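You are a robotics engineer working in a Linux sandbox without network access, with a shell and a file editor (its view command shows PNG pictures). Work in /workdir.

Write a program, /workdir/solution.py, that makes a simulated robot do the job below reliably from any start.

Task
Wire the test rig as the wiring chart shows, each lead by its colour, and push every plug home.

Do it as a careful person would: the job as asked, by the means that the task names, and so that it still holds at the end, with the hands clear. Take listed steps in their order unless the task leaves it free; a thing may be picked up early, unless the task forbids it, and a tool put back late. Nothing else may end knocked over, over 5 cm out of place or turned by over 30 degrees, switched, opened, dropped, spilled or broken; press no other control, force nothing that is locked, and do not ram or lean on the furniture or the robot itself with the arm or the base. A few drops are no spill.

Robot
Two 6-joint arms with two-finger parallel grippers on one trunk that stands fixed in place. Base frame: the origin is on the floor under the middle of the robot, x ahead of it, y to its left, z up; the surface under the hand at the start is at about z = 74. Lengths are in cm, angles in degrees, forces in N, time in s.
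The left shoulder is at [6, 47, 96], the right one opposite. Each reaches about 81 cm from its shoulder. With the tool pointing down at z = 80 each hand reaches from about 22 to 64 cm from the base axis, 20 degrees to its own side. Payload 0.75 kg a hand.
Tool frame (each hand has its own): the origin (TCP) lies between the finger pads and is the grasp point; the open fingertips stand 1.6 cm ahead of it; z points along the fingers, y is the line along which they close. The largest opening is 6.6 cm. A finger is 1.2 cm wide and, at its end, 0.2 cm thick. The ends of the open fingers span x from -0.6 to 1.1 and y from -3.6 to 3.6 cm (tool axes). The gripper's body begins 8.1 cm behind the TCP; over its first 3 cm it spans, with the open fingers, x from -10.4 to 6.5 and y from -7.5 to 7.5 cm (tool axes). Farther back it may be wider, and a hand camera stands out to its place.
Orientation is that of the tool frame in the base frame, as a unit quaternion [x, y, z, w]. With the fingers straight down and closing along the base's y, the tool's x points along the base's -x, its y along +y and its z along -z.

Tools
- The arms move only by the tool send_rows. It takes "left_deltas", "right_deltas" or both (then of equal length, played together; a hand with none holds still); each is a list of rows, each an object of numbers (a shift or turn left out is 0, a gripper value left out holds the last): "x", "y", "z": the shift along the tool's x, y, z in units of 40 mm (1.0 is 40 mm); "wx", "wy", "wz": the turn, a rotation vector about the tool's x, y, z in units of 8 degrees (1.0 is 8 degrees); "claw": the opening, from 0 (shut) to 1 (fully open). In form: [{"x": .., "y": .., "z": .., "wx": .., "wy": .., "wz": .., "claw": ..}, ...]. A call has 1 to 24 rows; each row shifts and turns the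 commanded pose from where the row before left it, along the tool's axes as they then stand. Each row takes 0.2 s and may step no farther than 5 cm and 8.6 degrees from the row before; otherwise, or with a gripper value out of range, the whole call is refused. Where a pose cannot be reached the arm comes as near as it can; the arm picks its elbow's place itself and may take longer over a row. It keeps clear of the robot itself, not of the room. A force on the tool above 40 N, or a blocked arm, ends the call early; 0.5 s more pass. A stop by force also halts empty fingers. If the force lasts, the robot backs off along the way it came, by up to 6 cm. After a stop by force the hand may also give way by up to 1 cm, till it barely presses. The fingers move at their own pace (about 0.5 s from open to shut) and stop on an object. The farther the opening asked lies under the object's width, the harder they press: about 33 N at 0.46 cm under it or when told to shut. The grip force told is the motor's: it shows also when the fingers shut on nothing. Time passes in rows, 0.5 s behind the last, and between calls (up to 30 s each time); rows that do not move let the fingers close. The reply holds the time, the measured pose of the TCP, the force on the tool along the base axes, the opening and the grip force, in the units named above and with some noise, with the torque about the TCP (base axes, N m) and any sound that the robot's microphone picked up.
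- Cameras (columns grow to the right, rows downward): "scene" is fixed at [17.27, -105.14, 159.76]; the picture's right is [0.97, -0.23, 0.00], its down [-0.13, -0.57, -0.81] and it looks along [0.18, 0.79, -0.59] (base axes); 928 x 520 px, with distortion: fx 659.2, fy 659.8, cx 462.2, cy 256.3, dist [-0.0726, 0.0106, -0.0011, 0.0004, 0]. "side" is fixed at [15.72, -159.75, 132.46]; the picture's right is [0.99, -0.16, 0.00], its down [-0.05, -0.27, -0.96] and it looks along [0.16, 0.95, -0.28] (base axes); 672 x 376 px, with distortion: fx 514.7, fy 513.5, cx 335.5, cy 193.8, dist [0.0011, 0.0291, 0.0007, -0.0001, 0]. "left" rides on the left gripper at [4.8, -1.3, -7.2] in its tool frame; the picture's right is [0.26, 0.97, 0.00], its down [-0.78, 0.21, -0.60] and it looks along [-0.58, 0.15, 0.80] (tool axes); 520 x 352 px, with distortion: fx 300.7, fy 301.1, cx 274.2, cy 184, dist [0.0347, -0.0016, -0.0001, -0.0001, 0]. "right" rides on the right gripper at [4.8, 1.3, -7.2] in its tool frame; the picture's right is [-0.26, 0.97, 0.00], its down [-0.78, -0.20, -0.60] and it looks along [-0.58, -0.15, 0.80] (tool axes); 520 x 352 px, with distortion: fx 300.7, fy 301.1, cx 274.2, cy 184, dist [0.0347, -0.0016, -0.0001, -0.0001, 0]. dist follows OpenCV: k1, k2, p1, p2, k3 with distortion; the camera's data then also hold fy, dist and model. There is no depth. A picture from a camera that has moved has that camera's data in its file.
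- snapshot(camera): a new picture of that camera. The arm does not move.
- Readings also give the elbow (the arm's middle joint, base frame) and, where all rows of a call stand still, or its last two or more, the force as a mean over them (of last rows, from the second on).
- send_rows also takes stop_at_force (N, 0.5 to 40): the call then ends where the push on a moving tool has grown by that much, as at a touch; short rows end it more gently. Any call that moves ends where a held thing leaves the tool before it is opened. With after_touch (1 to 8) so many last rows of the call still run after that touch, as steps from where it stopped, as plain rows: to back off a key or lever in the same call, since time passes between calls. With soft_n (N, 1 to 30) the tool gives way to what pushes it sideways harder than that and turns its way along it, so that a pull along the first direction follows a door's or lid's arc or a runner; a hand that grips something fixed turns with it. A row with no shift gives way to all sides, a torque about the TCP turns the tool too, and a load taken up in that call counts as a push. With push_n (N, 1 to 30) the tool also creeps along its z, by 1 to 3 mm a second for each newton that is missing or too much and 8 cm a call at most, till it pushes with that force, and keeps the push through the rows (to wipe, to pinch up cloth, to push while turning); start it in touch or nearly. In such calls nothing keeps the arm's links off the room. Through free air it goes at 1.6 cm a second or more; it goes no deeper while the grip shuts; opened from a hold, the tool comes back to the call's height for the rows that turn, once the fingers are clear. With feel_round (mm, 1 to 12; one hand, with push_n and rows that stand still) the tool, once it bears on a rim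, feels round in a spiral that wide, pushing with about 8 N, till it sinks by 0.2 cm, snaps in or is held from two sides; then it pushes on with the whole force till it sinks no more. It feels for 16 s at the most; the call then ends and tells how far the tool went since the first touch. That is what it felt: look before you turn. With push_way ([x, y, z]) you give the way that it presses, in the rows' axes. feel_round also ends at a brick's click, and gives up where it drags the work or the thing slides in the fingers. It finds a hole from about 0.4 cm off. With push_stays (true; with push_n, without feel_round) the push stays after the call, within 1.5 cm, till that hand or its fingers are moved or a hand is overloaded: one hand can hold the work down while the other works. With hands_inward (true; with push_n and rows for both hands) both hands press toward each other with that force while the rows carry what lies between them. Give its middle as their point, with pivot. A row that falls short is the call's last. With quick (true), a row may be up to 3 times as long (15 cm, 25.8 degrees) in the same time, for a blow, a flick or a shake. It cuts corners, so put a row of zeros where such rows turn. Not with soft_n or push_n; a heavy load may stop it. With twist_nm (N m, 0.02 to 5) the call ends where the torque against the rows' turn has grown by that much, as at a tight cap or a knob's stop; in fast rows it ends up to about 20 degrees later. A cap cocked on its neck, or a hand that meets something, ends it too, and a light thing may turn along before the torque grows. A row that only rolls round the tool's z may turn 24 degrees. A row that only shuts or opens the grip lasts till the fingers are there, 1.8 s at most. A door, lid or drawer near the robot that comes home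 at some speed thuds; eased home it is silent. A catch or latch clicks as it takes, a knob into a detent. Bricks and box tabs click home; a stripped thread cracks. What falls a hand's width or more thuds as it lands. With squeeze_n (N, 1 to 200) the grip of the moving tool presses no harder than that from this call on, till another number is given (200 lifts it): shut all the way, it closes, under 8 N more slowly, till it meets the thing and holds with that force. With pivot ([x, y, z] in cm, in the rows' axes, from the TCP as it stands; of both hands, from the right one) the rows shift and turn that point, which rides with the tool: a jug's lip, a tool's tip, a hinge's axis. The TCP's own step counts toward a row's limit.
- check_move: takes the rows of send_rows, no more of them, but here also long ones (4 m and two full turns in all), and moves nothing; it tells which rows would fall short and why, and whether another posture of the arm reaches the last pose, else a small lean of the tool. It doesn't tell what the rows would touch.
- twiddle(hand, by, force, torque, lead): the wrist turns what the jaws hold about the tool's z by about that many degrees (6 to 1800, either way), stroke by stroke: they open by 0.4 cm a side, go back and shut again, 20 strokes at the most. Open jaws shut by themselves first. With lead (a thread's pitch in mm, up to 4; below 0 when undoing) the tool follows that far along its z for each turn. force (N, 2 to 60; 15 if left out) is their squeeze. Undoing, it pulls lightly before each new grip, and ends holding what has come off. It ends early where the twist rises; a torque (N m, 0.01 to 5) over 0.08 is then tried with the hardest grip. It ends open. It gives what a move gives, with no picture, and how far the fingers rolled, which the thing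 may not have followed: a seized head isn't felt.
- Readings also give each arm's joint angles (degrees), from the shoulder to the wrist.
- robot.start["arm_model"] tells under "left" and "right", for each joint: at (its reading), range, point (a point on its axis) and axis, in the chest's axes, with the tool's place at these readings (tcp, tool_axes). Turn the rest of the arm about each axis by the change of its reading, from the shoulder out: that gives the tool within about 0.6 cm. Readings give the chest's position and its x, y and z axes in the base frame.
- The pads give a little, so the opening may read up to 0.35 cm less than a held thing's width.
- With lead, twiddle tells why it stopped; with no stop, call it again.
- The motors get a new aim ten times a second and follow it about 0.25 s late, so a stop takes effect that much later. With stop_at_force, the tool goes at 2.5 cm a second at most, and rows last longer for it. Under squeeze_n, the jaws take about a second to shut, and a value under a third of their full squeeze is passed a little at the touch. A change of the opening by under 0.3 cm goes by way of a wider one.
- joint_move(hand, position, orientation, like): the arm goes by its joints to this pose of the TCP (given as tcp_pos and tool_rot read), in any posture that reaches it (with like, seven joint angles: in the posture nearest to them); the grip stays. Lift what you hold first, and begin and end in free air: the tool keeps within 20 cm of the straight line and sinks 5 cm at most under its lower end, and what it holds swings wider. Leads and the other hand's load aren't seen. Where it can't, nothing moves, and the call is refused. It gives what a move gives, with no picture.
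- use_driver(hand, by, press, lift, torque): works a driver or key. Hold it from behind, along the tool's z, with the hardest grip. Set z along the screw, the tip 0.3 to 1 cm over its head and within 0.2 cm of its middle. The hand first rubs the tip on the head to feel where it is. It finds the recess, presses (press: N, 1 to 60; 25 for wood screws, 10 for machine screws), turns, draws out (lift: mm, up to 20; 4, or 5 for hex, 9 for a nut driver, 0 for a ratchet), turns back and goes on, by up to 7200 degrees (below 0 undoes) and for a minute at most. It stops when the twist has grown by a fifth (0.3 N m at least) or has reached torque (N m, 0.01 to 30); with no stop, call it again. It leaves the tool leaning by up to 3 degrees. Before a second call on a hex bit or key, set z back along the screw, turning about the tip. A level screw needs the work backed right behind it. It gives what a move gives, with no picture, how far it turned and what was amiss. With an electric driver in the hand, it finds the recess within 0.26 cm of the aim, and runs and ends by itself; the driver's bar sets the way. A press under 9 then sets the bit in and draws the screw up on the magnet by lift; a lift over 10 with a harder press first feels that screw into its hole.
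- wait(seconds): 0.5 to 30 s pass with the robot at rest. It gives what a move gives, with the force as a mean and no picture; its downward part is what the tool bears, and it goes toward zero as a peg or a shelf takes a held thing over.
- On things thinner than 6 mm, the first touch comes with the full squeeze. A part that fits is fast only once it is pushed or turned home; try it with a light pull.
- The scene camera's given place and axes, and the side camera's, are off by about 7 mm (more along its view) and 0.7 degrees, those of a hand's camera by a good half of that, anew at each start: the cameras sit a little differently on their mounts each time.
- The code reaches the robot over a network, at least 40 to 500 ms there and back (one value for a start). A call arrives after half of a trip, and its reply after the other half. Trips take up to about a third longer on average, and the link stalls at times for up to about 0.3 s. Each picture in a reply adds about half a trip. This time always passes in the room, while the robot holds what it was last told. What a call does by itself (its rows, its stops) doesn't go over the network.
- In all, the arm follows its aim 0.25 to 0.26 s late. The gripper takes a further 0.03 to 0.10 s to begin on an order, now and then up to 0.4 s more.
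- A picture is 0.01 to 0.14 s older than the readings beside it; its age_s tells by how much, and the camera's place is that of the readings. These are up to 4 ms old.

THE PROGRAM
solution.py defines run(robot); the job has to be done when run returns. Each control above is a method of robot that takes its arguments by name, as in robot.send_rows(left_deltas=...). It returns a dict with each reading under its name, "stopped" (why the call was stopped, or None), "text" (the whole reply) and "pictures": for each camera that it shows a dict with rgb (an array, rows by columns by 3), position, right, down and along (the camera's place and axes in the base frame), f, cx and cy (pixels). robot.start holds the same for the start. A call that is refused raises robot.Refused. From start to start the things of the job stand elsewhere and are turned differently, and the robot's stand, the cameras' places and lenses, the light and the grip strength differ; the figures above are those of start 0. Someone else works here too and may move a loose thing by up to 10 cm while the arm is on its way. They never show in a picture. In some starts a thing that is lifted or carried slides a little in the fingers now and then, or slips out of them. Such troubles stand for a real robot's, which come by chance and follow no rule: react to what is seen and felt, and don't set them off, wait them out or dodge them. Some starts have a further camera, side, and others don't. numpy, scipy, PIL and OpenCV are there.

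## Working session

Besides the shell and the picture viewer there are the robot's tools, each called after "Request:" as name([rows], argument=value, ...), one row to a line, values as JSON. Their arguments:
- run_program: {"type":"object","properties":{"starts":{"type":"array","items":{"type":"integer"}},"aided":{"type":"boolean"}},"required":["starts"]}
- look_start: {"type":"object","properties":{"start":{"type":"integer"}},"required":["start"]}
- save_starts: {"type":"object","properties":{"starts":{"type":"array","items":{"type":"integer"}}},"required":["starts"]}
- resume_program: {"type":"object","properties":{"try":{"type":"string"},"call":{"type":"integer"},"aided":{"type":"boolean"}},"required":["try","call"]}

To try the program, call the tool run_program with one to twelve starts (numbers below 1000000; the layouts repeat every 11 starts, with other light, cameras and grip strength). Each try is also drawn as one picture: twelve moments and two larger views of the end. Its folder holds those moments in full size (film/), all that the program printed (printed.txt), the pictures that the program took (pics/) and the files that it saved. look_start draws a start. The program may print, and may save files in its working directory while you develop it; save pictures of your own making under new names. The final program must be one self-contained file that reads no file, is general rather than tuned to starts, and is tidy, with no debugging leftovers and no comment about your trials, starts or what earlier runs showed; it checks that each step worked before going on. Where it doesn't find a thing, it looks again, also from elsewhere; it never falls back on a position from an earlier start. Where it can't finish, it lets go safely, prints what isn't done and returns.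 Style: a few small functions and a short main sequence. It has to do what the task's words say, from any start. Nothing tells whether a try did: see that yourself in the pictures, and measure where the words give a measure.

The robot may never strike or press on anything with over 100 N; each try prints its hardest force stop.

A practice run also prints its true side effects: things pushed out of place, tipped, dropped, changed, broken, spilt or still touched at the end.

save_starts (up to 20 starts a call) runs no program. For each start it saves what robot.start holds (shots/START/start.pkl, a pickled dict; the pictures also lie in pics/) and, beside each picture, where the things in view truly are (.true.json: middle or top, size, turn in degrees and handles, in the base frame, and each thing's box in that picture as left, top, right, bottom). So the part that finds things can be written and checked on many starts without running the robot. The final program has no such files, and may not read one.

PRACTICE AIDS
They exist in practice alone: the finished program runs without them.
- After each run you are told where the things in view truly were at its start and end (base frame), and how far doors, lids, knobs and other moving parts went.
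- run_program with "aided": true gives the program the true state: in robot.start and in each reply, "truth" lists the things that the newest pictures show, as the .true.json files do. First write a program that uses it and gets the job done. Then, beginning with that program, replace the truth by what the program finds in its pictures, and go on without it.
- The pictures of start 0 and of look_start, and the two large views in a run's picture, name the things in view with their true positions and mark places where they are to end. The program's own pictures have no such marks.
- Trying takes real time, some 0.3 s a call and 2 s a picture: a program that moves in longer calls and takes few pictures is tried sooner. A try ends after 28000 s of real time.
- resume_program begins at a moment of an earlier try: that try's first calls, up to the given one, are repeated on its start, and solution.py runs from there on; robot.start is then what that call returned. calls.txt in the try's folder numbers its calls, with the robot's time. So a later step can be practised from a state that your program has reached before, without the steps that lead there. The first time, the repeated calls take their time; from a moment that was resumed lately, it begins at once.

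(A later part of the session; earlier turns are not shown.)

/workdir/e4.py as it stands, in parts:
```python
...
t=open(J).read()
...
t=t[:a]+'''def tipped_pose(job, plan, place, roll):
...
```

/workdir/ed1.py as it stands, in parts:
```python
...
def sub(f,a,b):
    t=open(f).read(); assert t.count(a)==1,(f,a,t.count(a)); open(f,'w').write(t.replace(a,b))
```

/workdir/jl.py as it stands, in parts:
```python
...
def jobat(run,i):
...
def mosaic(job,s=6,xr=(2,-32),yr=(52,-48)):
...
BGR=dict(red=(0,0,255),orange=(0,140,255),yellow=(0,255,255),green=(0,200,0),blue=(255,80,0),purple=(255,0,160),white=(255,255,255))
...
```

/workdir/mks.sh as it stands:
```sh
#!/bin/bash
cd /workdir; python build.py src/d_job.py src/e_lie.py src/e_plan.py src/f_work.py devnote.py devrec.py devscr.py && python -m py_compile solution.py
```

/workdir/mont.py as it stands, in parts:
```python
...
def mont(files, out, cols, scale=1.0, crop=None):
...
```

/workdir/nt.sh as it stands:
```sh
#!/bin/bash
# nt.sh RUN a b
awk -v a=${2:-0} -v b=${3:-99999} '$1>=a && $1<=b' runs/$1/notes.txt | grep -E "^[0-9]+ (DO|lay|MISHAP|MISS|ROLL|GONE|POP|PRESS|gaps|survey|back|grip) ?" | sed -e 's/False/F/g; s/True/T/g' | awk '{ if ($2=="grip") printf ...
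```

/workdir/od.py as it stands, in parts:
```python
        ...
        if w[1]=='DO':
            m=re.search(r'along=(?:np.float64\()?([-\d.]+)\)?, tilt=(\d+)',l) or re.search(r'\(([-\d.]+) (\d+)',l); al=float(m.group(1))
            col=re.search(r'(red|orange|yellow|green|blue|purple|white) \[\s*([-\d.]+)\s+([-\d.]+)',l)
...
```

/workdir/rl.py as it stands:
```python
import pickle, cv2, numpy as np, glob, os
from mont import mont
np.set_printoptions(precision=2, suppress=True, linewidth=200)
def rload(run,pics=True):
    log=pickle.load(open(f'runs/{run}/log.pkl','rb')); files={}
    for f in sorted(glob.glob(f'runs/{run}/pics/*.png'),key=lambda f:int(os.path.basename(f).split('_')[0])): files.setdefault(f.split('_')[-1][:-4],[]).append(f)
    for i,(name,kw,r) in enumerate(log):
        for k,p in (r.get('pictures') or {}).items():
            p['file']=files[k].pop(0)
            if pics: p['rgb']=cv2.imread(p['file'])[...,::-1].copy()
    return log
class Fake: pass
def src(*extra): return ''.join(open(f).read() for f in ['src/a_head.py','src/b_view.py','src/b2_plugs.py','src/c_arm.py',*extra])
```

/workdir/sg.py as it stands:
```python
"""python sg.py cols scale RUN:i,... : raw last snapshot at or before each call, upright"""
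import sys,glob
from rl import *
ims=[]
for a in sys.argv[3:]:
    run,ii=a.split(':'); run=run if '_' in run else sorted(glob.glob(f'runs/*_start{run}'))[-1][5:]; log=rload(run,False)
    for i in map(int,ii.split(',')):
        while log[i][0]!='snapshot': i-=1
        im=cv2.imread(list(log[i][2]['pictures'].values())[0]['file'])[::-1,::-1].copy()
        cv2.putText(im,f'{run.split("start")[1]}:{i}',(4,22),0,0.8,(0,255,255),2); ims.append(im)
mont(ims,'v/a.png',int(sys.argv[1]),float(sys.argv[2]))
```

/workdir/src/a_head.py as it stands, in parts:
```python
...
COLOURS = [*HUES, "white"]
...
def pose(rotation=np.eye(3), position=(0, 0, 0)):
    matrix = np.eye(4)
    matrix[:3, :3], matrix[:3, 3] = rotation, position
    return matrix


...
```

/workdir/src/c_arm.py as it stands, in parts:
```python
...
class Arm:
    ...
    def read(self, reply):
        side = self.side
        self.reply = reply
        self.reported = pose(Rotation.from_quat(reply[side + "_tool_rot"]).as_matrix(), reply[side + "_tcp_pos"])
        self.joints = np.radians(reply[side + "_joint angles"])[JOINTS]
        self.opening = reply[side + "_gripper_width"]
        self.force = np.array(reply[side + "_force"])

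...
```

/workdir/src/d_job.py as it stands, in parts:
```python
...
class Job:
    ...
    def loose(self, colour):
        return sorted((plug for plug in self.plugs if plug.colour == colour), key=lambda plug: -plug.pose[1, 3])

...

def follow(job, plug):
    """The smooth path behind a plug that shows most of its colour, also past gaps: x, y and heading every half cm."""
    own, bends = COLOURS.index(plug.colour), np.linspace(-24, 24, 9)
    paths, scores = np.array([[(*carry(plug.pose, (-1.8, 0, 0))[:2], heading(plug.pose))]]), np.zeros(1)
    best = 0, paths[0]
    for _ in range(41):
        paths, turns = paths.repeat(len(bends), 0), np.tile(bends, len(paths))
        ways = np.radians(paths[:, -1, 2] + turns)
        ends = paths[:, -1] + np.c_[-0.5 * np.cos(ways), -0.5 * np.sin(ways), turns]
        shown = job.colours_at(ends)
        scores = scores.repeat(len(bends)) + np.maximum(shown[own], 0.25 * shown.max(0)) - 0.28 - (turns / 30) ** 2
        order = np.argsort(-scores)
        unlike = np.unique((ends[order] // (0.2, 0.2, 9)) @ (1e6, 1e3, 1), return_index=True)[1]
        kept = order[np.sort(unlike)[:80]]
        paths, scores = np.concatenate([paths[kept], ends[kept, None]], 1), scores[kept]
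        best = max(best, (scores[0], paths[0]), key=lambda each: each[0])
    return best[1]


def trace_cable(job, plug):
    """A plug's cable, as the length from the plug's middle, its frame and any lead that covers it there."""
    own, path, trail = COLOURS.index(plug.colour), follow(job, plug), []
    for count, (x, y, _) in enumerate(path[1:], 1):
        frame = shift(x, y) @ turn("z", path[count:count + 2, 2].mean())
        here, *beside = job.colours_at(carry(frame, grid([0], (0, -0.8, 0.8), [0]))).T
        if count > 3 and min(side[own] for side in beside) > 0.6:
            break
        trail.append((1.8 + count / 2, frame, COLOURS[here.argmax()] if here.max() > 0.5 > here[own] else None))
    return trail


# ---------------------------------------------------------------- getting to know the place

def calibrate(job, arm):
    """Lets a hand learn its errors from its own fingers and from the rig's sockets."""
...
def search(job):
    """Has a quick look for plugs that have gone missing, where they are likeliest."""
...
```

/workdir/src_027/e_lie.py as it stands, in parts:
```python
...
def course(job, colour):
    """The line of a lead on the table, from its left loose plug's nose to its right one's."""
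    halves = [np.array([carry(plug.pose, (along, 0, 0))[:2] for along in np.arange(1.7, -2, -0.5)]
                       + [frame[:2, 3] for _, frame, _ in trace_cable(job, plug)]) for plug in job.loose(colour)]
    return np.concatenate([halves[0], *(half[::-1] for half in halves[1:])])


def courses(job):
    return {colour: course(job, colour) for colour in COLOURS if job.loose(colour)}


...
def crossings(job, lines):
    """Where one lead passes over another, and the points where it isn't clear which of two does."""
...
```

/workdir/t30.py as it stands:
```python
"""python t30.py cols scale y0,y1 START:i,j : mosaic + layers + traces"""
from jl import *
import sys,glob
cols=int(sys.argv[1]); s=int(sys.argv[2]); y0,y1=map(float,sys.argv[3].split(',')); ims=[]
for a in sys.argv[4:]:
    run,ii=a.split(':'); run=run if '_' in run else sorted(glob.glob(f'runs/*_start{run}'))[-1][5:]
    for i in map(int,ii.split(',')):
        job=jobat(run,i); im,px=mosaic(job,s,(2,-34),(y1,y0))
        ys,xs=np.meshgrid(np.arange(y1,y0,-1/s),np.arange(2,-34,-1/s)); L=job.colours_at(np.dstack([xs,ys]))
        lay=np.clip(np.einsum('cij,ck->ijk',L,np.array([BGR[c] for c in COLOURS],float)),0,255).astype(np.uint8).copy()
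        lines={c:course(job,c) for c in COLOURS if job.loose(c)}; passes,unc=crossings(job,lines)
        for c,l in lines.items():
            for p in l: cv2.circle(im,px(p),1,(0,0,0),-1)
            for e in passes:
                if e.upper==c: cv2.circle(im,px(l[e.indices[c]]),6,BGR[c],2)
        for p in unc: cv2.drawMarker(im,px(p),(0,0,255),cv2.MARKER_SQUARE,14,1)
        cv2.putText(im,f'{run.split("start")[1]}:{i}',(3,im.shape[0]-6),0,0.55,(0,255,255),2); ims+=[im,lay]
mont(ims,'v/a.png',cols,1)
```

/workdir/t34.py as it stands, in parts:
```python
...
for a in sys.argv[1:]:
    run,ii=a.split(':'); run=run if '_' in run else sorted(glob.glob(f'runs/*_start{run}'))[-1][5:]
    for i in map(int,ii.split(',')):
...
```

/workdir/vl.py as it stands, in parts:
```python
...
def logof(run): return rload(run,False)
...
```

```bash
cd /workdir; ./nt.sh 027_start101 600 670 | cut -c1-220; ./nt.sh 027_start108 826 912 | cut -c1-220;  ./nt.sh 027_start105 900 1150 | cut -c1-200; python sg.py 4 0.8 101:601,626,628,665 108:850,852,890,907 105:901,1000,1052,1075
```

```text
603 DO left (-0.40 21 F) T T 0.00 red [-12.53  41.88   0.65] 60.18 0.98 35.76 g1.20
628 DO left (-15.30 2 F) F F 6.78 red [-14.74  42.34   0.65] 93.84 0.11 8.80 g0.25 back
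636 lay [-7.79 39.25] 56.08 [-7.5 45. ] 56.08
643 GONE SUPPLY socket 2
643 POP
654 gaps [-0.03  0.11  0.   -0.03  0.11 -0.01 -0.06  0.  ]
657 survey re(-14,40,94) pu(-8,-22,-11) pu(-7,-17,-9) gr(-7,-47,-14)? gr(-7,-42,-6)? missing 2
659 survey re(-14,40,94) pu(-8,-22,-11) pu(-7,-17,-9) gr(-7,-47,-14)? gr(-7,-42,-6)? missing 2
663 survey re(-14,40,95) re(-2,32,-179)? pu(-8,-22,-11) pu(-7,-17,-9) gr(-7,-47,-14)? gr(-7,-42,-6)? missing 0
667 DO left (-0.40 21 F) T T 0.00 red [-13.86  39.99   0.67] 94.41 -1.64 35.76

829 DO left (-0.40 21 F) T T 1.70 red [-8.21 41.22  1.01] 63.60 16.71 35.76 g1.21
852 DO left (-16.80 2 F) F F 8.50 red [-11.81  45.65   0.65] 93.62 0.04 8.80 g0.20 back
859 lay [-10.14  42.78] 58.29 [-6.  49.5] 60.00
866 GONE SUPPLY socket 1
866 POP
881 gaps [-0.06 -0.02  0.05 -0.04  0.01 -0.03  0.08  0.09 -0.05 -0.02]
886 survey re(-13,44,97) gr(-8,-47,-10) gr(-7,-42,-9) missing 1
888 survey re(-13,44,97)? gr(-8,-47,-10) gr(-7,-42,-9) missing 1
892 DO left (-12.80 2 F) T F 3.17 red [-12.71  44.34   0.65] 97.31 0.15 8.80 g0.20 back
898 lay [-12.1   38.37] 58.33 [-12.  42.] 60.00
909 DO left (-15.80 2 F) T F 3.35 orange [-2.11 34.83  0.65] -27.59 0.03 40.16

903 DO right (-0.40 21 F) T T 2.40 green [-12.35 -47.09   0.71] -46.34 -1.77 -24.21 g1.51
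912 lay [ -5.57 -24.32] -0.08 [ -6. -21.] 20.00
929 survey gr(-7,-21,46)? missing 2
933 DO right (-3.30 2 F) T F 2.60 green [ -6.97 -21.31   0.7 ] 53.33 -0.15 -24.21 g0.17 back
939 lay [ -9.7 -24.6] 45.35 [-12.  -22.5] 45.35
952 survey gr(-12,-23,48) missing 2
956 DO right (-0.40 21 F) T T 1.40 green [-11.82 -22.72   0.69] 49.20 -1.32 -24.21 g1.51
976 survey  missing 1
1005 survey  missing 1
1005 survey  missing 1
1034 survey gr(-15,-48,-60)? missing 0
1034 survey gr(-15,-48,-60)? missing 0
1050 survey gr(-15,-48,-59)? missing 0
1054 DO right (-13.80 2 F) F F 8.14 green [-14.9 -47.6   0.7] -59.77 -0.04 -8.80 g0.24 back
1061 lay [-16.72 -42.25] -65.74 [-12.  -43.5] -65.74
1072 survey gr(-14,-44,-75)? missing 0
1076 DO right (-16.80 2 F) T F 3.41 green [-14.33 -44.4    0.7 ] -76.15 -0.06 -8.80 g0.23 back
1082 lay [-12.11 -37.51] -54.67 [ -6.  -40.5] -60.00
1093 survey gr(-13,-44,-58)? missing 0
1097 DO right (-10.80 2 F) T F 4.05 green [-12.93 -44.24   0.7 ] -58.79 -0.05 -8.80 g0.23 back
1103 lay [-14.73 -38.51] -64.47 [-12. -21.] 20.00
1110 survey  missing 1
1139 survey gr(-13,-31,-26)? missing 0
1139 survey gr(-13,-31,-26)? missing 0
1144 DO right (0.10 39 F) T T 0.79 green [-12.86 -30.71   0.71] -35.57 0.26 -8.80 g1.50
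```

View /workdir/v/a.png

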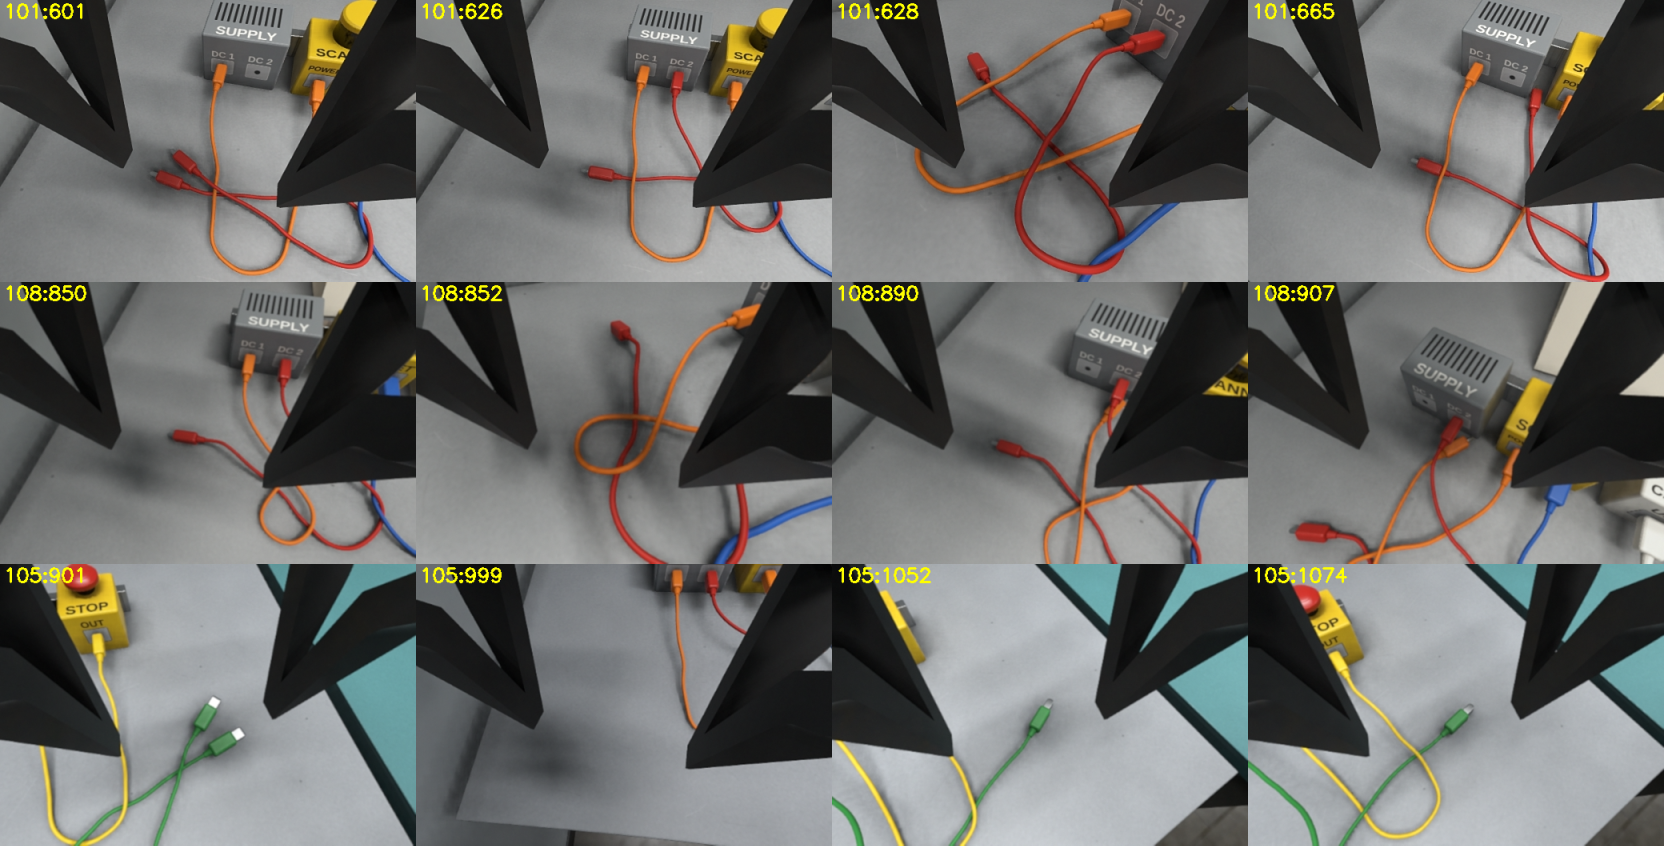

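```bash
cd /workdir; python t30.py 4 6 -8,58 101:417,443,482,507,601 108:318,402,426,542,827 | tail -3; grep -E " (order) " runs/027_start101/notes.txt | awk '$1>380 && $1<520' | cut -c1-160
```

```text
415 order 11.69 or bl wh pu re gr
417 order 11.15 or bl wh pu re gr
441 order 9.65 or bl wh pu re gr
443 order 9.63 or bl wh pu re gr
480 order 7.10 bl wh re pu gr
482 order 6.60 bl wh pu gr re
505 order 5.10 bl wh pu gr re
507 order 5.03 bl wh pu re gr
```

View /workdir/v/a.png

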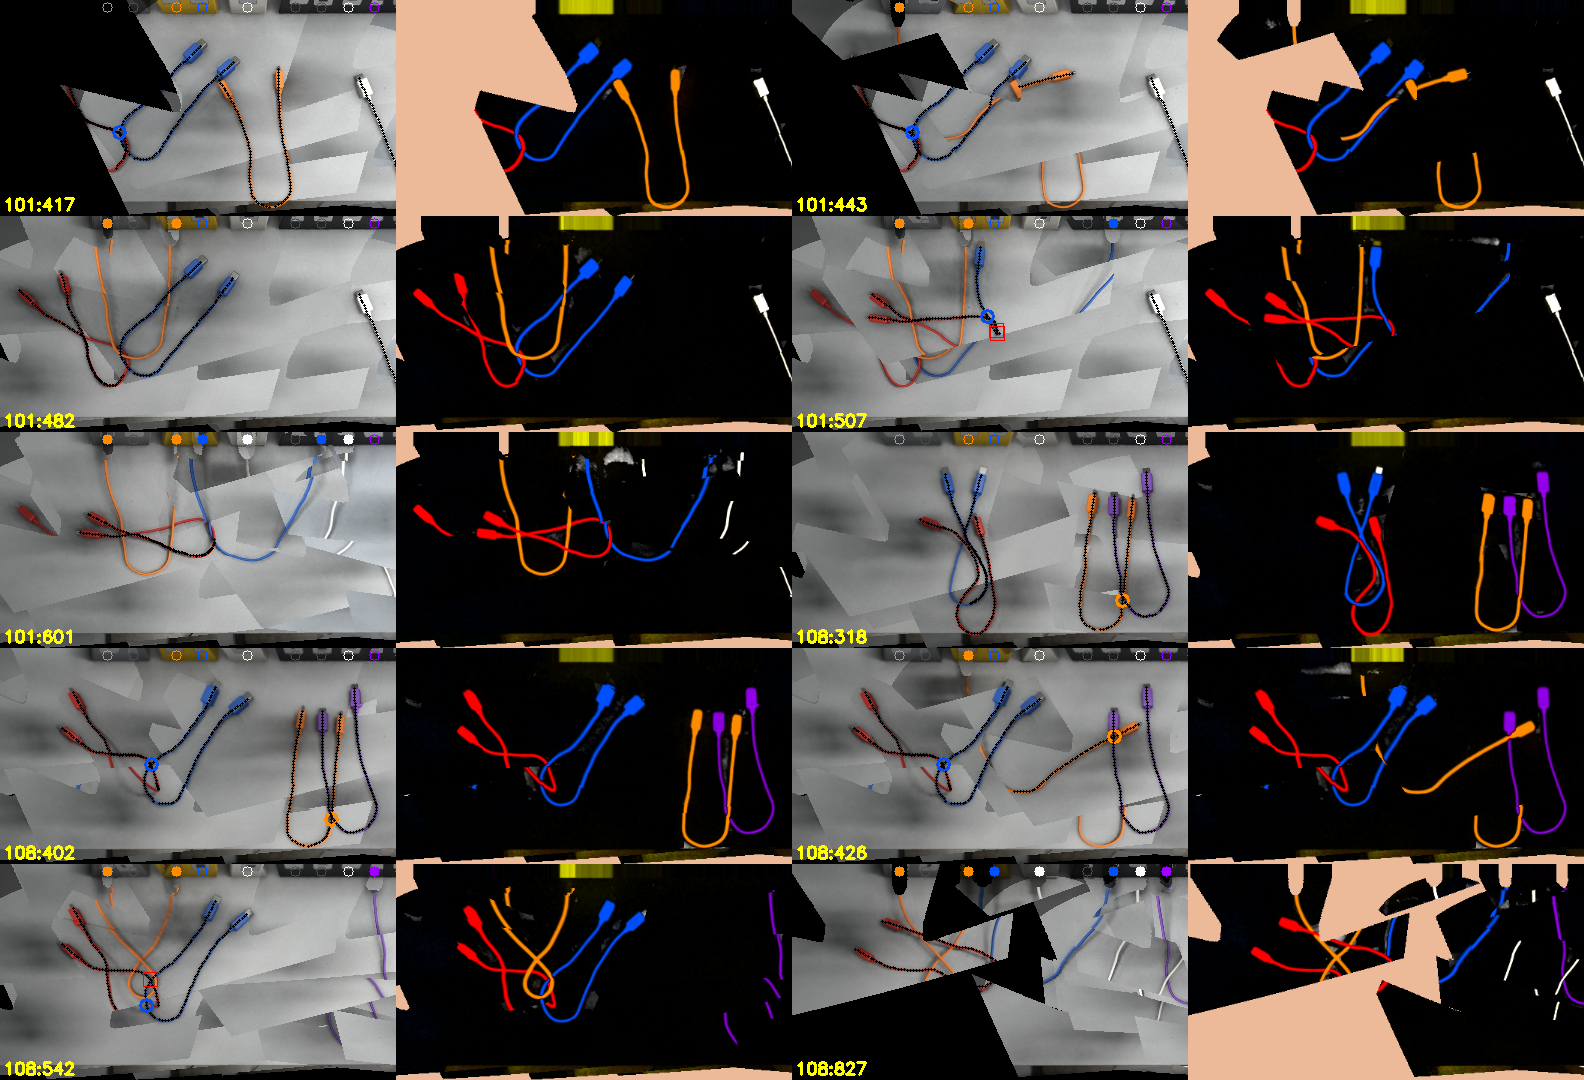

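```bash
cd /workdir; grep -E " (over|folds|unclear) " runs/027_start101/notes.txt | awk '$1>198 && $1<490' | cut -c1-200; echo; grep -E " (over|folds|unclear) " runs/027_start108/notes.txt | awk '$1>228 && $1<545' | cut -c1-200; python t30.py 4 10 15,55 101:232 108:260,318,358 | tail -3
```

```text
227 unclear -31.83 11.04
230 over pu>or@-31,11 pu>or@-23,10 ye>wh@-29,-9 unclear 0
233 over pu>or@-31,11 pu>or@-23,10 ye>wh@-29,-9 unclear 0
269 over pu>or@-31,11 pu>or@-23,10 ye>wh@-29,-9 unclear 0
271 over pu>or@-31,11 pu>or@-23,10 ye>wh@-29,-9 unclear 0
281 over pu>or@-31,11 pu>or@-23,10 ye>wh@-29,-10 unclear 0
283 over pu>or@-31,11 pu>or@-23,10 ye>wh@-29,-9 unclear 0
308 over pu>or@-31,11 pu>or@-23,10 unclear 0
310 over pu>or@-31,11 pu>or@-24,10 ye>wh@-13,-12 unclear 0
348 over pu>or@-32,11 pu>or@-23,10 unclear 0
350 over pu>or@-32,11 pu>or@-23,10 unclear 0
415 over pu>wh@-21,-15 pu>wh@-27,-16 unclear 0
417 over pu>wh@-21,-15 pu>wh@-27,-16 unclear 0
441 over pu>wh@-21,-15 pu>wh@-27,-16 unclear 0
443 over or>bl@-15,25 pu>wh@-21,-15 pu>wh@-27,-16 unclear 0
480 over pu>wh@-21,-15 pu>wh@-27,-16 unclear 0
482 over pu>wh@-21,-15 pu>wh@-27,-16 unclear 0

257 unclear -16.36 29.76
259 over pu>or@-17,9 or>pu@-30,4 pu>or@-18,3 gr>ye@-10,-25 wh>ye@-14,-15 wh>ye@-21,-13 wh>ye@-18,-20 unclear 0
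259 folds pu(-13,11)>(-14,8,12) 15.0 pu(-12,5)>(-5,-1,-12) 11.7
261 over pu>or@-17,9 or>pu@-30,4 pu>or@-18,3 gr>ye@-10,-25 wh>ye@-14,-15 wh>ye@-21,-13 wh>ye@-18,-20 unclear 0
261 folds pu(-14,11)>(-14,8,12) 15.5 pu(-12,5)>(-5,-1,-12) 11.7
287 over pu>or@-18,10 or>pu@-28,4 gr>ye@-10,-25 wh>ye@-14,-15 wh>ye@-21,-13 wh>ye@-18,-20 unclear 0
287 folds or(-11,2)>(11,37,42) 104.0 pu(-14,11)>(-13,5,4) 7.5
290 over pu>or@-20,9 or>pu@-28,4 gr>ye@-10,-25 wh>ye@-14,-15 wh>ye@-21,-13 wh>ye@-18,-20 unclear 0
290 folds or(-11,2)>(-4,37,60) 7.4 pu(-14,11)>(-10,5,2) 7.1
315 over or>pu@-26,3 gr>ye@-10,-25 wh>ye@-14,-15 wh>ye@-21,-13 wh>ye@-18,-20 unclear 0
318 over or>pu@-26,3 gr>ye@-10,-25 wh>ye@-14,-15 wh>ye@-21,-13 wh>ye@-18,-20 unclear 0
358 over or>pu@-26,3 gr>ye@-10,-25 wh>ye@-14,-15 wh>ye@-21,-13 wh>ye@-18,-20 unclear 0
360 over or>pu@-26,3 gr>ye@-10,-25 wh>ye@-14,-15 wh>ye@-21,-13 wh>ye@-18,-20 unclear 0
400 over bl>re@-17,33 bl>re@-17,33 or>pu@-27,3 gr>ye@-10,-25 wh>ye@-14,-15 wh>ye@-21,-13 wh>ye@-18,-20 unclear 0
402 over bl>re@-17,33 bl>re@-17,33 or>pu@-27,3 gr>ye@-10,-25 wh>ye@-14,-15 wh>ye@-21,-13 wh>ye@-18,-20 unclear 0
424 over bl>re@-17,33 bl>re@-17,33 gr>ye@-10,-25 wh>ye@-14,-15 wh>ye@-21,-13 wh>ye@-18,-20 unclear 0
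426 over bl>re@-17,33 bl>re@-17,33 or>pu@-13,4 gr>ye@-10,-25 wh>ye@-14,-15 wh>ye@-21,-13 wh>ye@-18,-20 unclear 0
467 over re>bl@-16,40 bl>re@-17,33 gr>ye@-10,-25 wh>ye@-14,-15 wh>ye@-21,-13 wh>ye@-18,-20 unclear 0
467 folds re(-12,46)>(-4,16,-52) 5.9 bl(-6,23)>(-10,51,60) 5.8
470 over bl>re@-17,33 bl>re@-22,34 gr>ye@-10,-25 wh>ye@-14,-15 wh>ye@-21,-13 wh>ye@-18,-20 unclear 0
473 over bl>re@-17,33 bl>re@-22,34 gr>ye@-10,-25 wh>ye@-14,-15 wh>ye@-21,-13 wh>ye@-18,-20 unclear 0
504 over bl>re@-17,33 bl>re@-22,34 gr>ye@-10,-25 wh>ye@-14,-15 wh>ye@-21,-13 wh>ye@-18,-20 unclear 0
507 over bl>re@-17,33 bl>re@-22,34 gr>ye@-10,-25 wh>ye@-14,-15 wh>ye@-21,-13 wh>ye@-18,-20 unclear 0
540 over bl>re@-17,33 bl>re@-22,34 gr>ye@-10,-25 wh>ye@-14,-15 wh>ye@-21,-13 wh>ye@-19,-20 unclear 0
542 over bl>re@-17,33 bl>re@-22,34 gr>ye@-10,-25 wh>ye@-14,-15 wh>ye@-21,-13 wh>ye@-19,-20 unclear 0
```

View /workdir/v/a.png

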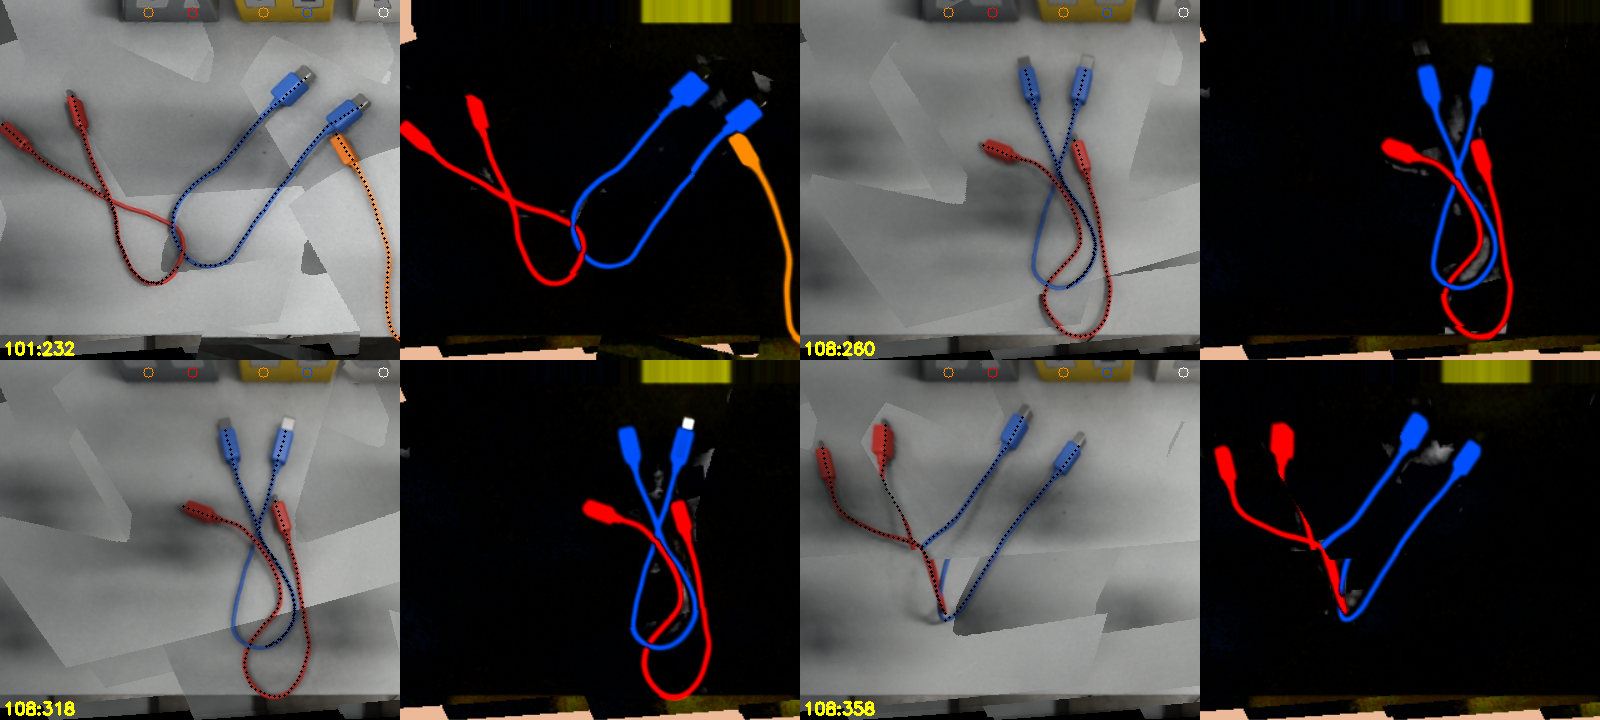

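```bash
cd /workdir; cat > t42.py <<'E'
from jl import *
import glob,sys
def after(run):
    L=[l.split() for l in open(f'runs/{run}/notes.txt')]; s=max([int(t[0]) for t in L if t[1]=='SCRAMBLED']+[0])
    return next(int(t[0]) for t in L if t[1]=='PLAN' and int(t[0])>s)
for d in sorted(glob.glob('runs/02[67]_start*')):
    run=d[5:]; i=after(run); job=jobat(run,i); t=time.time(); lines=courses(job); t=time.time()-t; passes,unc=crossings(job,lines)
    gaps=[]
    for c in lines:
        ps=job.loose(c)
        if len(ps)==2:
            g=np.linalg.norm(np.diff(lines[c],axis=0),axis=1).max()
            if g>2.5: gaps.append('%s%.0f'%(c[:2],g))
    print(run,i,' '.join("%s>%s@%.0f,%.0f" % (e.upper[:2], e.lower[:2], *lines[e.upper][e.indices[e.upper]]) for e in passes),'unc',len(unc),'gaps',*gaps,'t%.1f'%t)
E
python t42.py > /tmp/old.txt; cat > e50.py <<'E'
from ed1 import sub
f='src/d_job.py'
sub(f,'''def follow(job, plug):
    """The smooth path behind a plug that shows most of its colour, also past gaps: x, y and heading every half cm."""
''','''def follow(job, plug, taken=None, steps=41):
    """The smooth path behind a plug that shows most of its colour, also past gaps, and how well it does.

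    A path has x, y and heading every half cm. What another path has taken counts as a gap.
    """
''')
sub(f,'''    for _ in range(41):
''','''    for _ in range(steps):
''')
sub(f,'''        scores = scores.repeat(len(bends)) + np.maximum(shown[own], 0.25 * shown.max(0)) - 0.28 - (turns / 30) ** 2
''','''        free = 1 if taken is None else np.linalg.norm(ends[:, None, :2] - taken[:, :2], axis=2).min(1) > 0.5
        scores = scores.repeat(len(bends)) + np.maximum(shown[own] * free, 0.25 * shown.max(0)) - 0.28 - (turns / 30) ** 2
''')
sub(f,'''    return best[1]


def trace_cable(job, plug):
    """A plug's cable, as the length from the plug's middle, its frame and any lead that covers it there."""
    own, path, trail = COLOURS.index(plug.colour), follow(job, plug), []
''','''    return best


def cable_path(job, plug):
    """The path of a plug's cable; where its loose twin's path would take the same way, the one that loses less by it yields."""
    score, path = follow(job, plug)
    for twin in (other for other in job.loose(plug.colour) if other is not plug):
        twin_score, twin_path = follow(job, twin)
        lesser_score, other_path = follow(job, plug, twin_path)
        if twin_score + lesser_score > score + follow(job, twin, path)[0]:
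            return other_path
    return path


def trace_cable(job, plug):
    """A plug's cable, as the length from the plug's middle, its frame and any lead that covers it there."""
    own, path, trail = COLOURS.index(plug.colour), cable_path(job, plug), []
''')
E
python e50.py; python t42.py > /tmp/new.txt; diff /tmp/old.txt /tmp/new.txt | sed 's/ t[0-9.]*$//' | grep '^[<>]' | sort -k2,2 -s | uniq -u -f1 | cut -c1-230; tail -1 /tmp/old.txt /tmp/new.txt -n1
```

```text
< 027_start100 271 or>bl@-24,22 bl>or@-21,15 ye>gr@-25,-38 wh>pu@-21,-2 wh>pu@-22,-1 wh>pu@-20,-6 wh>pu@-20,-6 unc 0 gaps
> 027_start100 271 or>bl@-24,22 bl>or@-21,15 ye>gr@-25,-38 wh>pu@-22,-1 pu>wh@-28,-1 wh>pu@-28,1 wh>pu@-20,-6 unc 0 gaps pu5
< 027_start101 230 pu>or@-31,11 pu>or@-23,10 ye>wh@-29,-9 unc 0 gaps gr4 pu5
> 027_start101 230 re>bl@-24,37 bl>re@-20,38 pu>or@-31,11 pu>or@-23,10 ye>wh@-29,-9 unc 0 gaps gr4 pu5
< 027_start103 239 or>bl@-26,21 or>bl@-26,21 ye>pu@-18,-6 wh>ye@-30,-18 unc 0 gaps
> 027_start103 239 or>bl@-15,16 bl>or@-27,17 or>bl@-26,21 or>bl@-17,16 ye>pu@-18,-6 wh>ye@-30,-18 unc 0 gaps
< 027_start105 260 bl>or@-31,11 gr>ye@-26,-18 gr>ye@-26,-18 ye>wh@-17,-13 pu>wh@-18,-5 pu>wh@-26,-9 pu>wh@-18,-12 pu>wh@-8,-10 unc 0 gaps bl6
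> 027_start105 260 bl>or@-31,11 gr>ye@-26,-18 ye>gr@-30,-20 pu>ye@-25,-13 pu>ye@-22,-14 ye>wh@-17,-13 pu>wh@-18,-5 pu>wh@-26,-9 pu>wh@-18,-12 pu>wh@-8,-10 unc 0 gaps ye10 bl6
< 027_start107 257 or>pu@-18,3 ye>gr@-26,-41 wh>pu@-24,-5 wh>pu@-24,-5 unc 0 gaps or8 ye8
> 027_start107 257 or>pu@-18,3 ye>gr@-26,-41 wh>pu@-24,-5 wh>pu@-27,-7 unc 0 gaps or8 ye8
< 027_start108 259 pu>or@-17,9 or>pu@-30,4 pu>or@-18,3 gr>ye@-10,-25 wh>ye@-14,-15 wh>ye@-21,-13 wh>ye@-18,-20 unc 0 gaps
> 027_start108 259 re>bl@-16,30 bl>re@-26,31 pu>or@-17,9 or>pu@-30,4 pu>or@-18,3 gr>ye@-10,-25 wh>ye@-14,-15 wh>ye@-21,-13 wh>ye@-18,-20 unc 0 gaps
< 027_start109 277 or>re@-33,26 bl>re@-30,23 bl>re@-19,25 bl>re@-18,25 or>bl@-17,26 or>bl@-21,27 or>bl@-23,21 pu>or@-33,20 pu>or@-33,20 gr>ye@-29,-21 gr>ye@-32,-28 gr>ye@-29,-28 gr>ye@-19,-23 ye>wh@-23,-18 ye>wh@-16,-22 gr>wh@-18,
> 027_start109 277 or>re@-33,26 bl>re@-30,23 bl>re@-19,25 bl>re@-18,25 or>bl@-17,26 or>bl@-21,27 or>bl@-23,21 pu>or@-33,20 or>pu@-28,21 gr>ye@-29,-21 gr>ye@-32,-28 gr>ye@-29,-28 gr>ye@-19,-23 ye>wh@-23,-18 ye>wh@-16,-22 gr>wh@-18,tail: option used in invalid context -- 1
```

```bash
cd /workdir; grep -E "gaps [a-z]{2}[0-9]" /tmp/new.txt | awk '{printf "%s %s ", $1,$2; for(i=3;i<=NF;i++) if(p||$i=="unc"){p=1; printf "%s ",$i}; p=0; print ""}'; cat > t43.py <<'E'
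from jl import *
import sys,glob
cols=int(sys.argv[1]); s=int(sys.argv[2]); ims=[]
for a in sys.argv[3:]:
    run,i,yc=a.split(':'); run=run if '_' in run else sorted(glob.glob(f'runs/*_start{run}'))[-1][5:]; y0,y1=float(yc)-18,float(yc)+18
    job=jobat(run,int(i)); im,px=mosaic(job,s,(0,-38),(y1,y0))
    lines={c:course(job,c) for c in COLOURS if job.loose(c)}; passes,unc=crossings(job,lines)
    for c,l in lines.items():
        for p in l: cv2.circle(im,px(p),1,(0,0,0),-1)
        for e in passes:
            if e.upper==c: cv2.circle(im,px(l[e.indices[c]]),7,BGR[c],2)
    for p in unc: cv2.drawMarker(im,px(p),(0,0,255),cv2.MARKER_SQUARE,14,1)
    cv2.putText(im,f'{run.split("start")[1]}:{i}',(3,18),0,0.55,(0,255,255),2); ims+=[im]
mont(ims,'v/a.png',cols,1)
E
python t43.py 4 11 100:271:-3 101:230:5 101:230:-30 105:260:-15 105:260:12 107:257:5 107:257:-25 103:239:15
```

```text
026_start66 49 unc 0 gaps bl8 t3.1 
026_start72 49 unc 1 gaps ye7 t2.6 
026_start76 49 unc 0 gaps ye7 t2.6 
026_start87 49 unc 0 gaps ye7 t2.0 
027_start100 271 unc 0 gaps pu5 t2.6 
027_start101 230 unc 0 gaps gr4 pu5 t2.4 
027_start104 209 unc 0 gaps ye6 t2.8 
027_start105 260 unc 0 gaps ye10 bl6 t2.7 
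027_start106 236 unc 0 gaps gr7 t2.4 
027_start107 257 unc 0 gaps or8 ye8 t2.1 
027_start109 277 unc 1 gaps or6 ye4 gr6 t2.7 
027_start110 218 unc 0 gaps gr5 t2.8 
027_start99 243 unc 0 gaps re7 t1.8 
```

View /workdir/v/a.png

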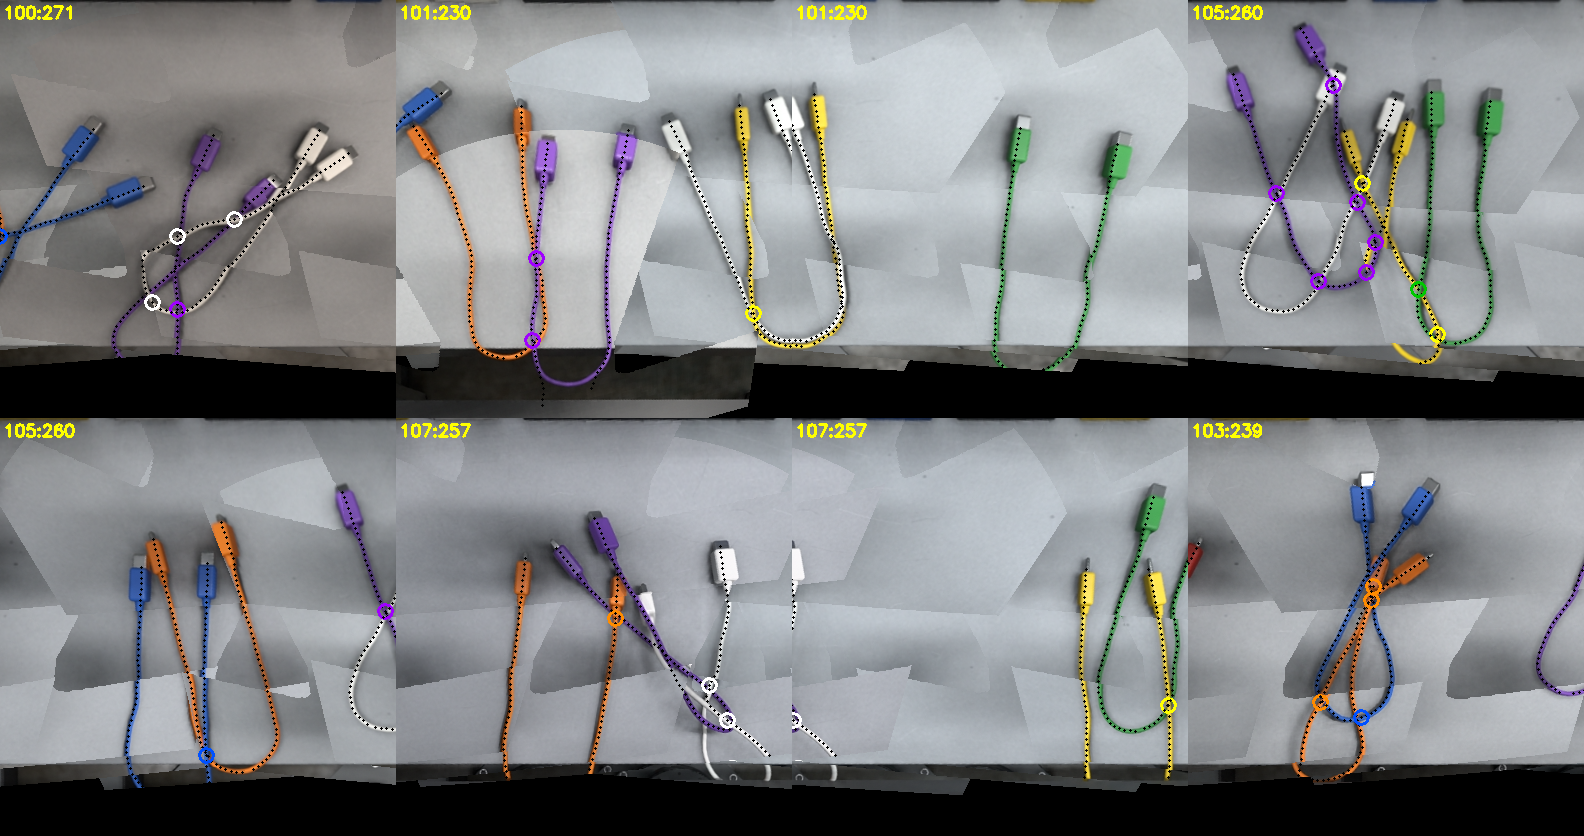

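```bash
cd /workdir; for r in 024 025 026; do W=4000 python od.py $r | grep -oE "^[0-9]+ \[[0-9]+s\]|[0-9]+:[a-z]{2}\([-0-9,]+\)c[0-9]+[A-Za-z!]*( POP| GONE)*" | tr '\n' ' '; echo; done; grep -c "came down" runs/02[4-7]_start*/notes.txt | grep -v ":0"; for f in runs/02[67]_start*/notes.txt; do grep -B3 "came down" $f | grep -E " (DO|down|depth) " | cut -c1-150 | sed "s|^|${f:5:12} |"; done
```

```text
44 [884s] 45 [968s] 317:bl(-14,19)c3L 46 [1041s] 201:pu(-3,-1)c3CL 47 [914s] 48 [843s] 49 [821s] 50 [1095s] 51 [1394s] 52 [1217s] 743:ye(-6,-23)c5L 758:ye(-13,-32)c3L 835:ye(-18,-33)c8L 53 [959s] 54 [1354s] 471:pu(-2,-4)c4CL 604:pu(-19,2)c3L 700:pu(-13,-1)c5L 727:pu(-6,1)c4L 
55 [1028s] 56 [1054s] 330:bl(-14,19)c3L 57 [1297s] 58 [1042s] 59 [1367s] 60 [871s] 61 [1351s] 519:pu(-10,-3)c3L 62 [1116s] 63 [948s] 250:pu(-7,3)c8L 64 [963s] 65 [1379s] 445:pu(-3,5)c5L 522:bl(-4,16)c3L 
66 [975s] 67 [916s] 383:bl(-14,19)c3L 68 [1174s] 202:pu(-3,-1)c3CL 69 [824s] 70 [984s] 71 [793s] 72 [1264s] 73 [1215s] 444:re(-4,39)c4L 74 [1155s] 75 [1264s] 76 [1080s] 87 [1215s] 342:bl(-7,19)c3L 
runs/024_start52/notes.txt:1
runs/026_start74/notes.txt:2
runs/027_start100/notes.txt:2
runs/027_start101/notes.txt:1
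runs/027_start102/notes.txt:1
runs/027_start107/notes.txt:1
runs/027_start108/notes.txt:1
runs/027_start109/notes.txt:2
026_start74/ 345 depth 0.84 [ 3.73  2.3  -1.63  0.1  -0.01 -0.02]
026_start74/ 345 DO left (0.50 31 False) True True 0.70 purple [-7.46  3.71  0.58] 46.67 2.36 -4.40
026_start74/ 349 down [0.22 0.02 0.5 ] [-2.1  3.6 13.3]
026_start74/ 349 MISHAP a finger came down on something
026_start74/ 357 depth 0.89 [ 1.01  0.93 -0.83  0.07 -0.02 -0.01]
026_start74/ 357 DO left (-0.40 26 False) True True 1.20 purple [-7.38  3.59  0.59] 48.10 0.94 -4.40
026_start74/ 361 down [ 0.33 -0.2   0.92] [-5.4  7.5 11.4]
026_start74/ 361 MISHAP a finger came down on something
027_start100 366 depth 0.94 [ 3.68 -2.2   0.14  0.13  0.02 -0.  ]
027_start100 366 DO left (0.10 26 False) True True 0.66 blue [-19.38  18.06   0.7 ] -92.22 -2.22 4.40
027_start100 370 down [ 0.03 -0.18  0.69] [-5.3  4.1 19.5]
027_start100 370 MISHAP a finger came down on something
027_start100 402 depth 0.86 [ 4.23  0.87  0.41  0.05  0.05 -0.02]
027_start100 402 DO left (-0.40 26 False) True True 0.00 blue [-18.93  17.75   0.68] -117.52 0.86 4.40
027_start100 406 down [ 0.46 -0.3   1.13] [ 0.   0.3 22.1]
027_start100 406 MISHAP a finger came down on something
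027_start101 273 depth 0.94 [ 1.21  0.55 -0.59 -0.11  0.06 -0.  ]
027_start101 273 DO right (0.10 26 False) True True 0.39 yellow [-10.42 -14.27   0.6 ] 7.63 0.56 -36.32
027_start101 277 down [-0.02  0.2   0.84] [-5.8 -3.4 16.7]
027_start101 277 MISHAP a finger came down on something
027_start102 639 depth 0.74 [-0.15  0.19 -0.06 -0.01 -0.01 -0.01]
027_start102 639 DO right (-0.40 12 False) True True 0.00 purple [-13.05  -7.48   0.59] -78.12 0.19 -16.70
027_start102 643 down [-0.05  0.3   0.86] [ 1.7  6.1 15.5]
027_start102 643 MISHAP a finger came down on something
027_start107 782 depth 1.00 [-3.1  -0.   -0.13  0.04  0.01 -0.01]
027_start107 782 DO right (-0.80 16 False) False False 1.94 white [-12.08 -17.27   0.58] -16.53 -0.00 (CLEAR [ -7. -23.])
027_start107 786 down [0.21 0.14 0.6 ] [ 0.6  4.1 11.2]
027_start107 786 MISHAP a finger came down on something
027_start108 962 depth 0.93 [-1.68  0.6   0.66  0.06  0.04  0.  ]
027_start108 962 DO left (-0.40 16 False) False False 2.34 orange [-8.97 33.44  0.66] -42.83 0.61 28.65
027_start108 966 down [0.41 0.02 1.04] [-8.9  4.5 27.4]
027_start108 966 MISHAP a finger came down on something
027_start109 668 depth 0.92 [ 4.99  0.58 -2.07 -0.05  0.14 -0.02]
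027_start109 668 DO left (-0.40 16 False) True True 0.18 blue [-15.93  19.72   0.68] 88.09 0.68 (CLEAR [-7. 51.])
027_start109 672 down [0.01 0.05 0.66] [-4.5  2.7 16.2]
027_start109 672 MISHAP a finger came down on something
027_start109 1068 depth 0.75 [-4.19 -0.95  0.48  0.19 -0.06  0.03]
027_start109 1068 DO left (-0.40 16 False) False False 4.62 purple [-14.88  24.55   0.62] -21.36 -0.93 (CLEAR [-7. 28.])
027_start109 1072 down [ 0.2  -0.19  0.8 ] [-9.5  6.1 25.6]
027_start109 1072 MISHAP a finger came down on something
```

```bash
cd /workdir; cat > t44.py <<'E'
from jl import *
import glob,re
allv=[]
for d in sorted(glob.glob('runs/02[67]_start*')):
    run=d[5:]; L=open(d+'/notes.txt').read().split('\n'); log=None
    for k,l in enumerate(L):
        t=l.split()
        if len(t)>2 and t[1]=='DO':
            i=int(t[0]); dn=next(m for m in L[k+1:] if ' down ' in m or ' MISHAP' in m)
            if 'down [' not in dn: continue
            j=int(dn.split()[0]); err=np.array(re.search(r'\[(.*?)\]',dn).group(1).split(),float); side=t[2]
            log=log or logof(run)
            P=lambda n:pose(Rotation.from_quat(log[n][2][side+'_tool_rot']).as_matrix(),log[n][2][side+'_tcp_pos'])
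            end=P(j); tgt=end[:3,3]-err; y=end[:3,1]
            e=[(P(n)[:3,3]-tgt)[:2]@y[:2] for n in range(j-3,j+1)] if j-i==4 else None
            if e is None: continue
            allv.append(e)
            if err[2]>0.5: print(run,i,np.array(e),[round(P(n)[2,3]-tgt[2],2) for n in range(j-3,j+1)],log[j][2][side+'_gripper_width'],l[:110])
a=np.array(allv); print(len(a),a.std(0),np.percentile(abs(a),[90,98],axis=0))
E
python t44.py | sed 's/np.float64//g'
```

```text
026_start74 357 [-0.16  0.04 -0.22 -0.38] [(3.91), (2.52), (1.1), (0.92)] 2.84 357 DO left (-0.40 26 False) True True 1.20 purple [-7.38  3.59  0.59] 48.10 0.94 -4.40
027_start100 366 [-0.06 -0.05 -0.04  0.04] [(3.96), (2.32), (0.93), (0.69)] 2.57 366 DO left (0.10 26 False) True True 0.66 blue [-19.38  18.06   0.7 ] -92.22 -2.22 4.40
027_start100 402 [-0.23 -0.04  0.57  0.55] [(3.79), (2.42), (1.26), (1.13)] 2.7 402 DO left (-0.40 26 False) True True 0.00 blue [-18.93  17.75   0.68] -117.52 0.86 4.40
027_start101 273 [-0.02 -0.16  0.15  0.2 ] [(4.02), (2.36), (1.14), (0.84)] 2.27 273 DO right (0.10 26 False) True True 0.39 yellow [-10.42 -14.27   0.6 ] 7.63 0.56 -36.32
027_start102 639 [-0.06  0.15  0.1   0.01] [(3.67), (2.79), (0.99), (0.86)] 2.8 639 DO right (-0.40 12 False) True True 0.00 purple [-13.05  -7.48   0.59] -78.12 0.19 -16.70
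027_start107 782 [-0.12  0.1   0.22  0.19] [(4.05), (2.37), (1.07), (0.6)] 2.87 782 DO right (-0.80 16 False) False False 1.94 white [-12.08 -17.27   0.58] -16.53 -0.00 (CLEAR [ -7. -23.])
027_start108 962 [-0.22  0.02  0.18  0.27] [(4.0), (2.4), (1.12), (1.04)] 2.34 962 DO left (-0.40 16 False) False False 2.34 orange [-8.97 33.44  0.66] -42.83 0.61 28.65
027_start109 668 [-0.16  0.04  0.02 -0.  ] [(4.13), (2.34), (0.97), (0.66)] 2.63 668 DO left (-0.40 16 False) True True 0.18 blue [-15.93  19.72   0.68] 88.09 0.68 (CLEAR [-7. 51.])
027_start109 1068 [ 0.29  0.1  -0.02 -0.06] [(4.09), (2.25), (1.11), (0.8)] 2.89 1068 DO left (-0.40 16 False) False False 4.62 purple [-14.88  24.55   0.62] -21.36 -0.93 (CLEAR [-7. 28.])
716 [0.18 0.18 0.13 0.13] [[0.29 0.29 0.21 0.21]
 [0.44 0.45 0.29 0.32]]
```

```bash
cd /workdir; python sg.py 5 0.62 100:366,402 102:639 109:668,1068 101:273 107:782 108:962 74:345,357
```

```text
(no output)
```

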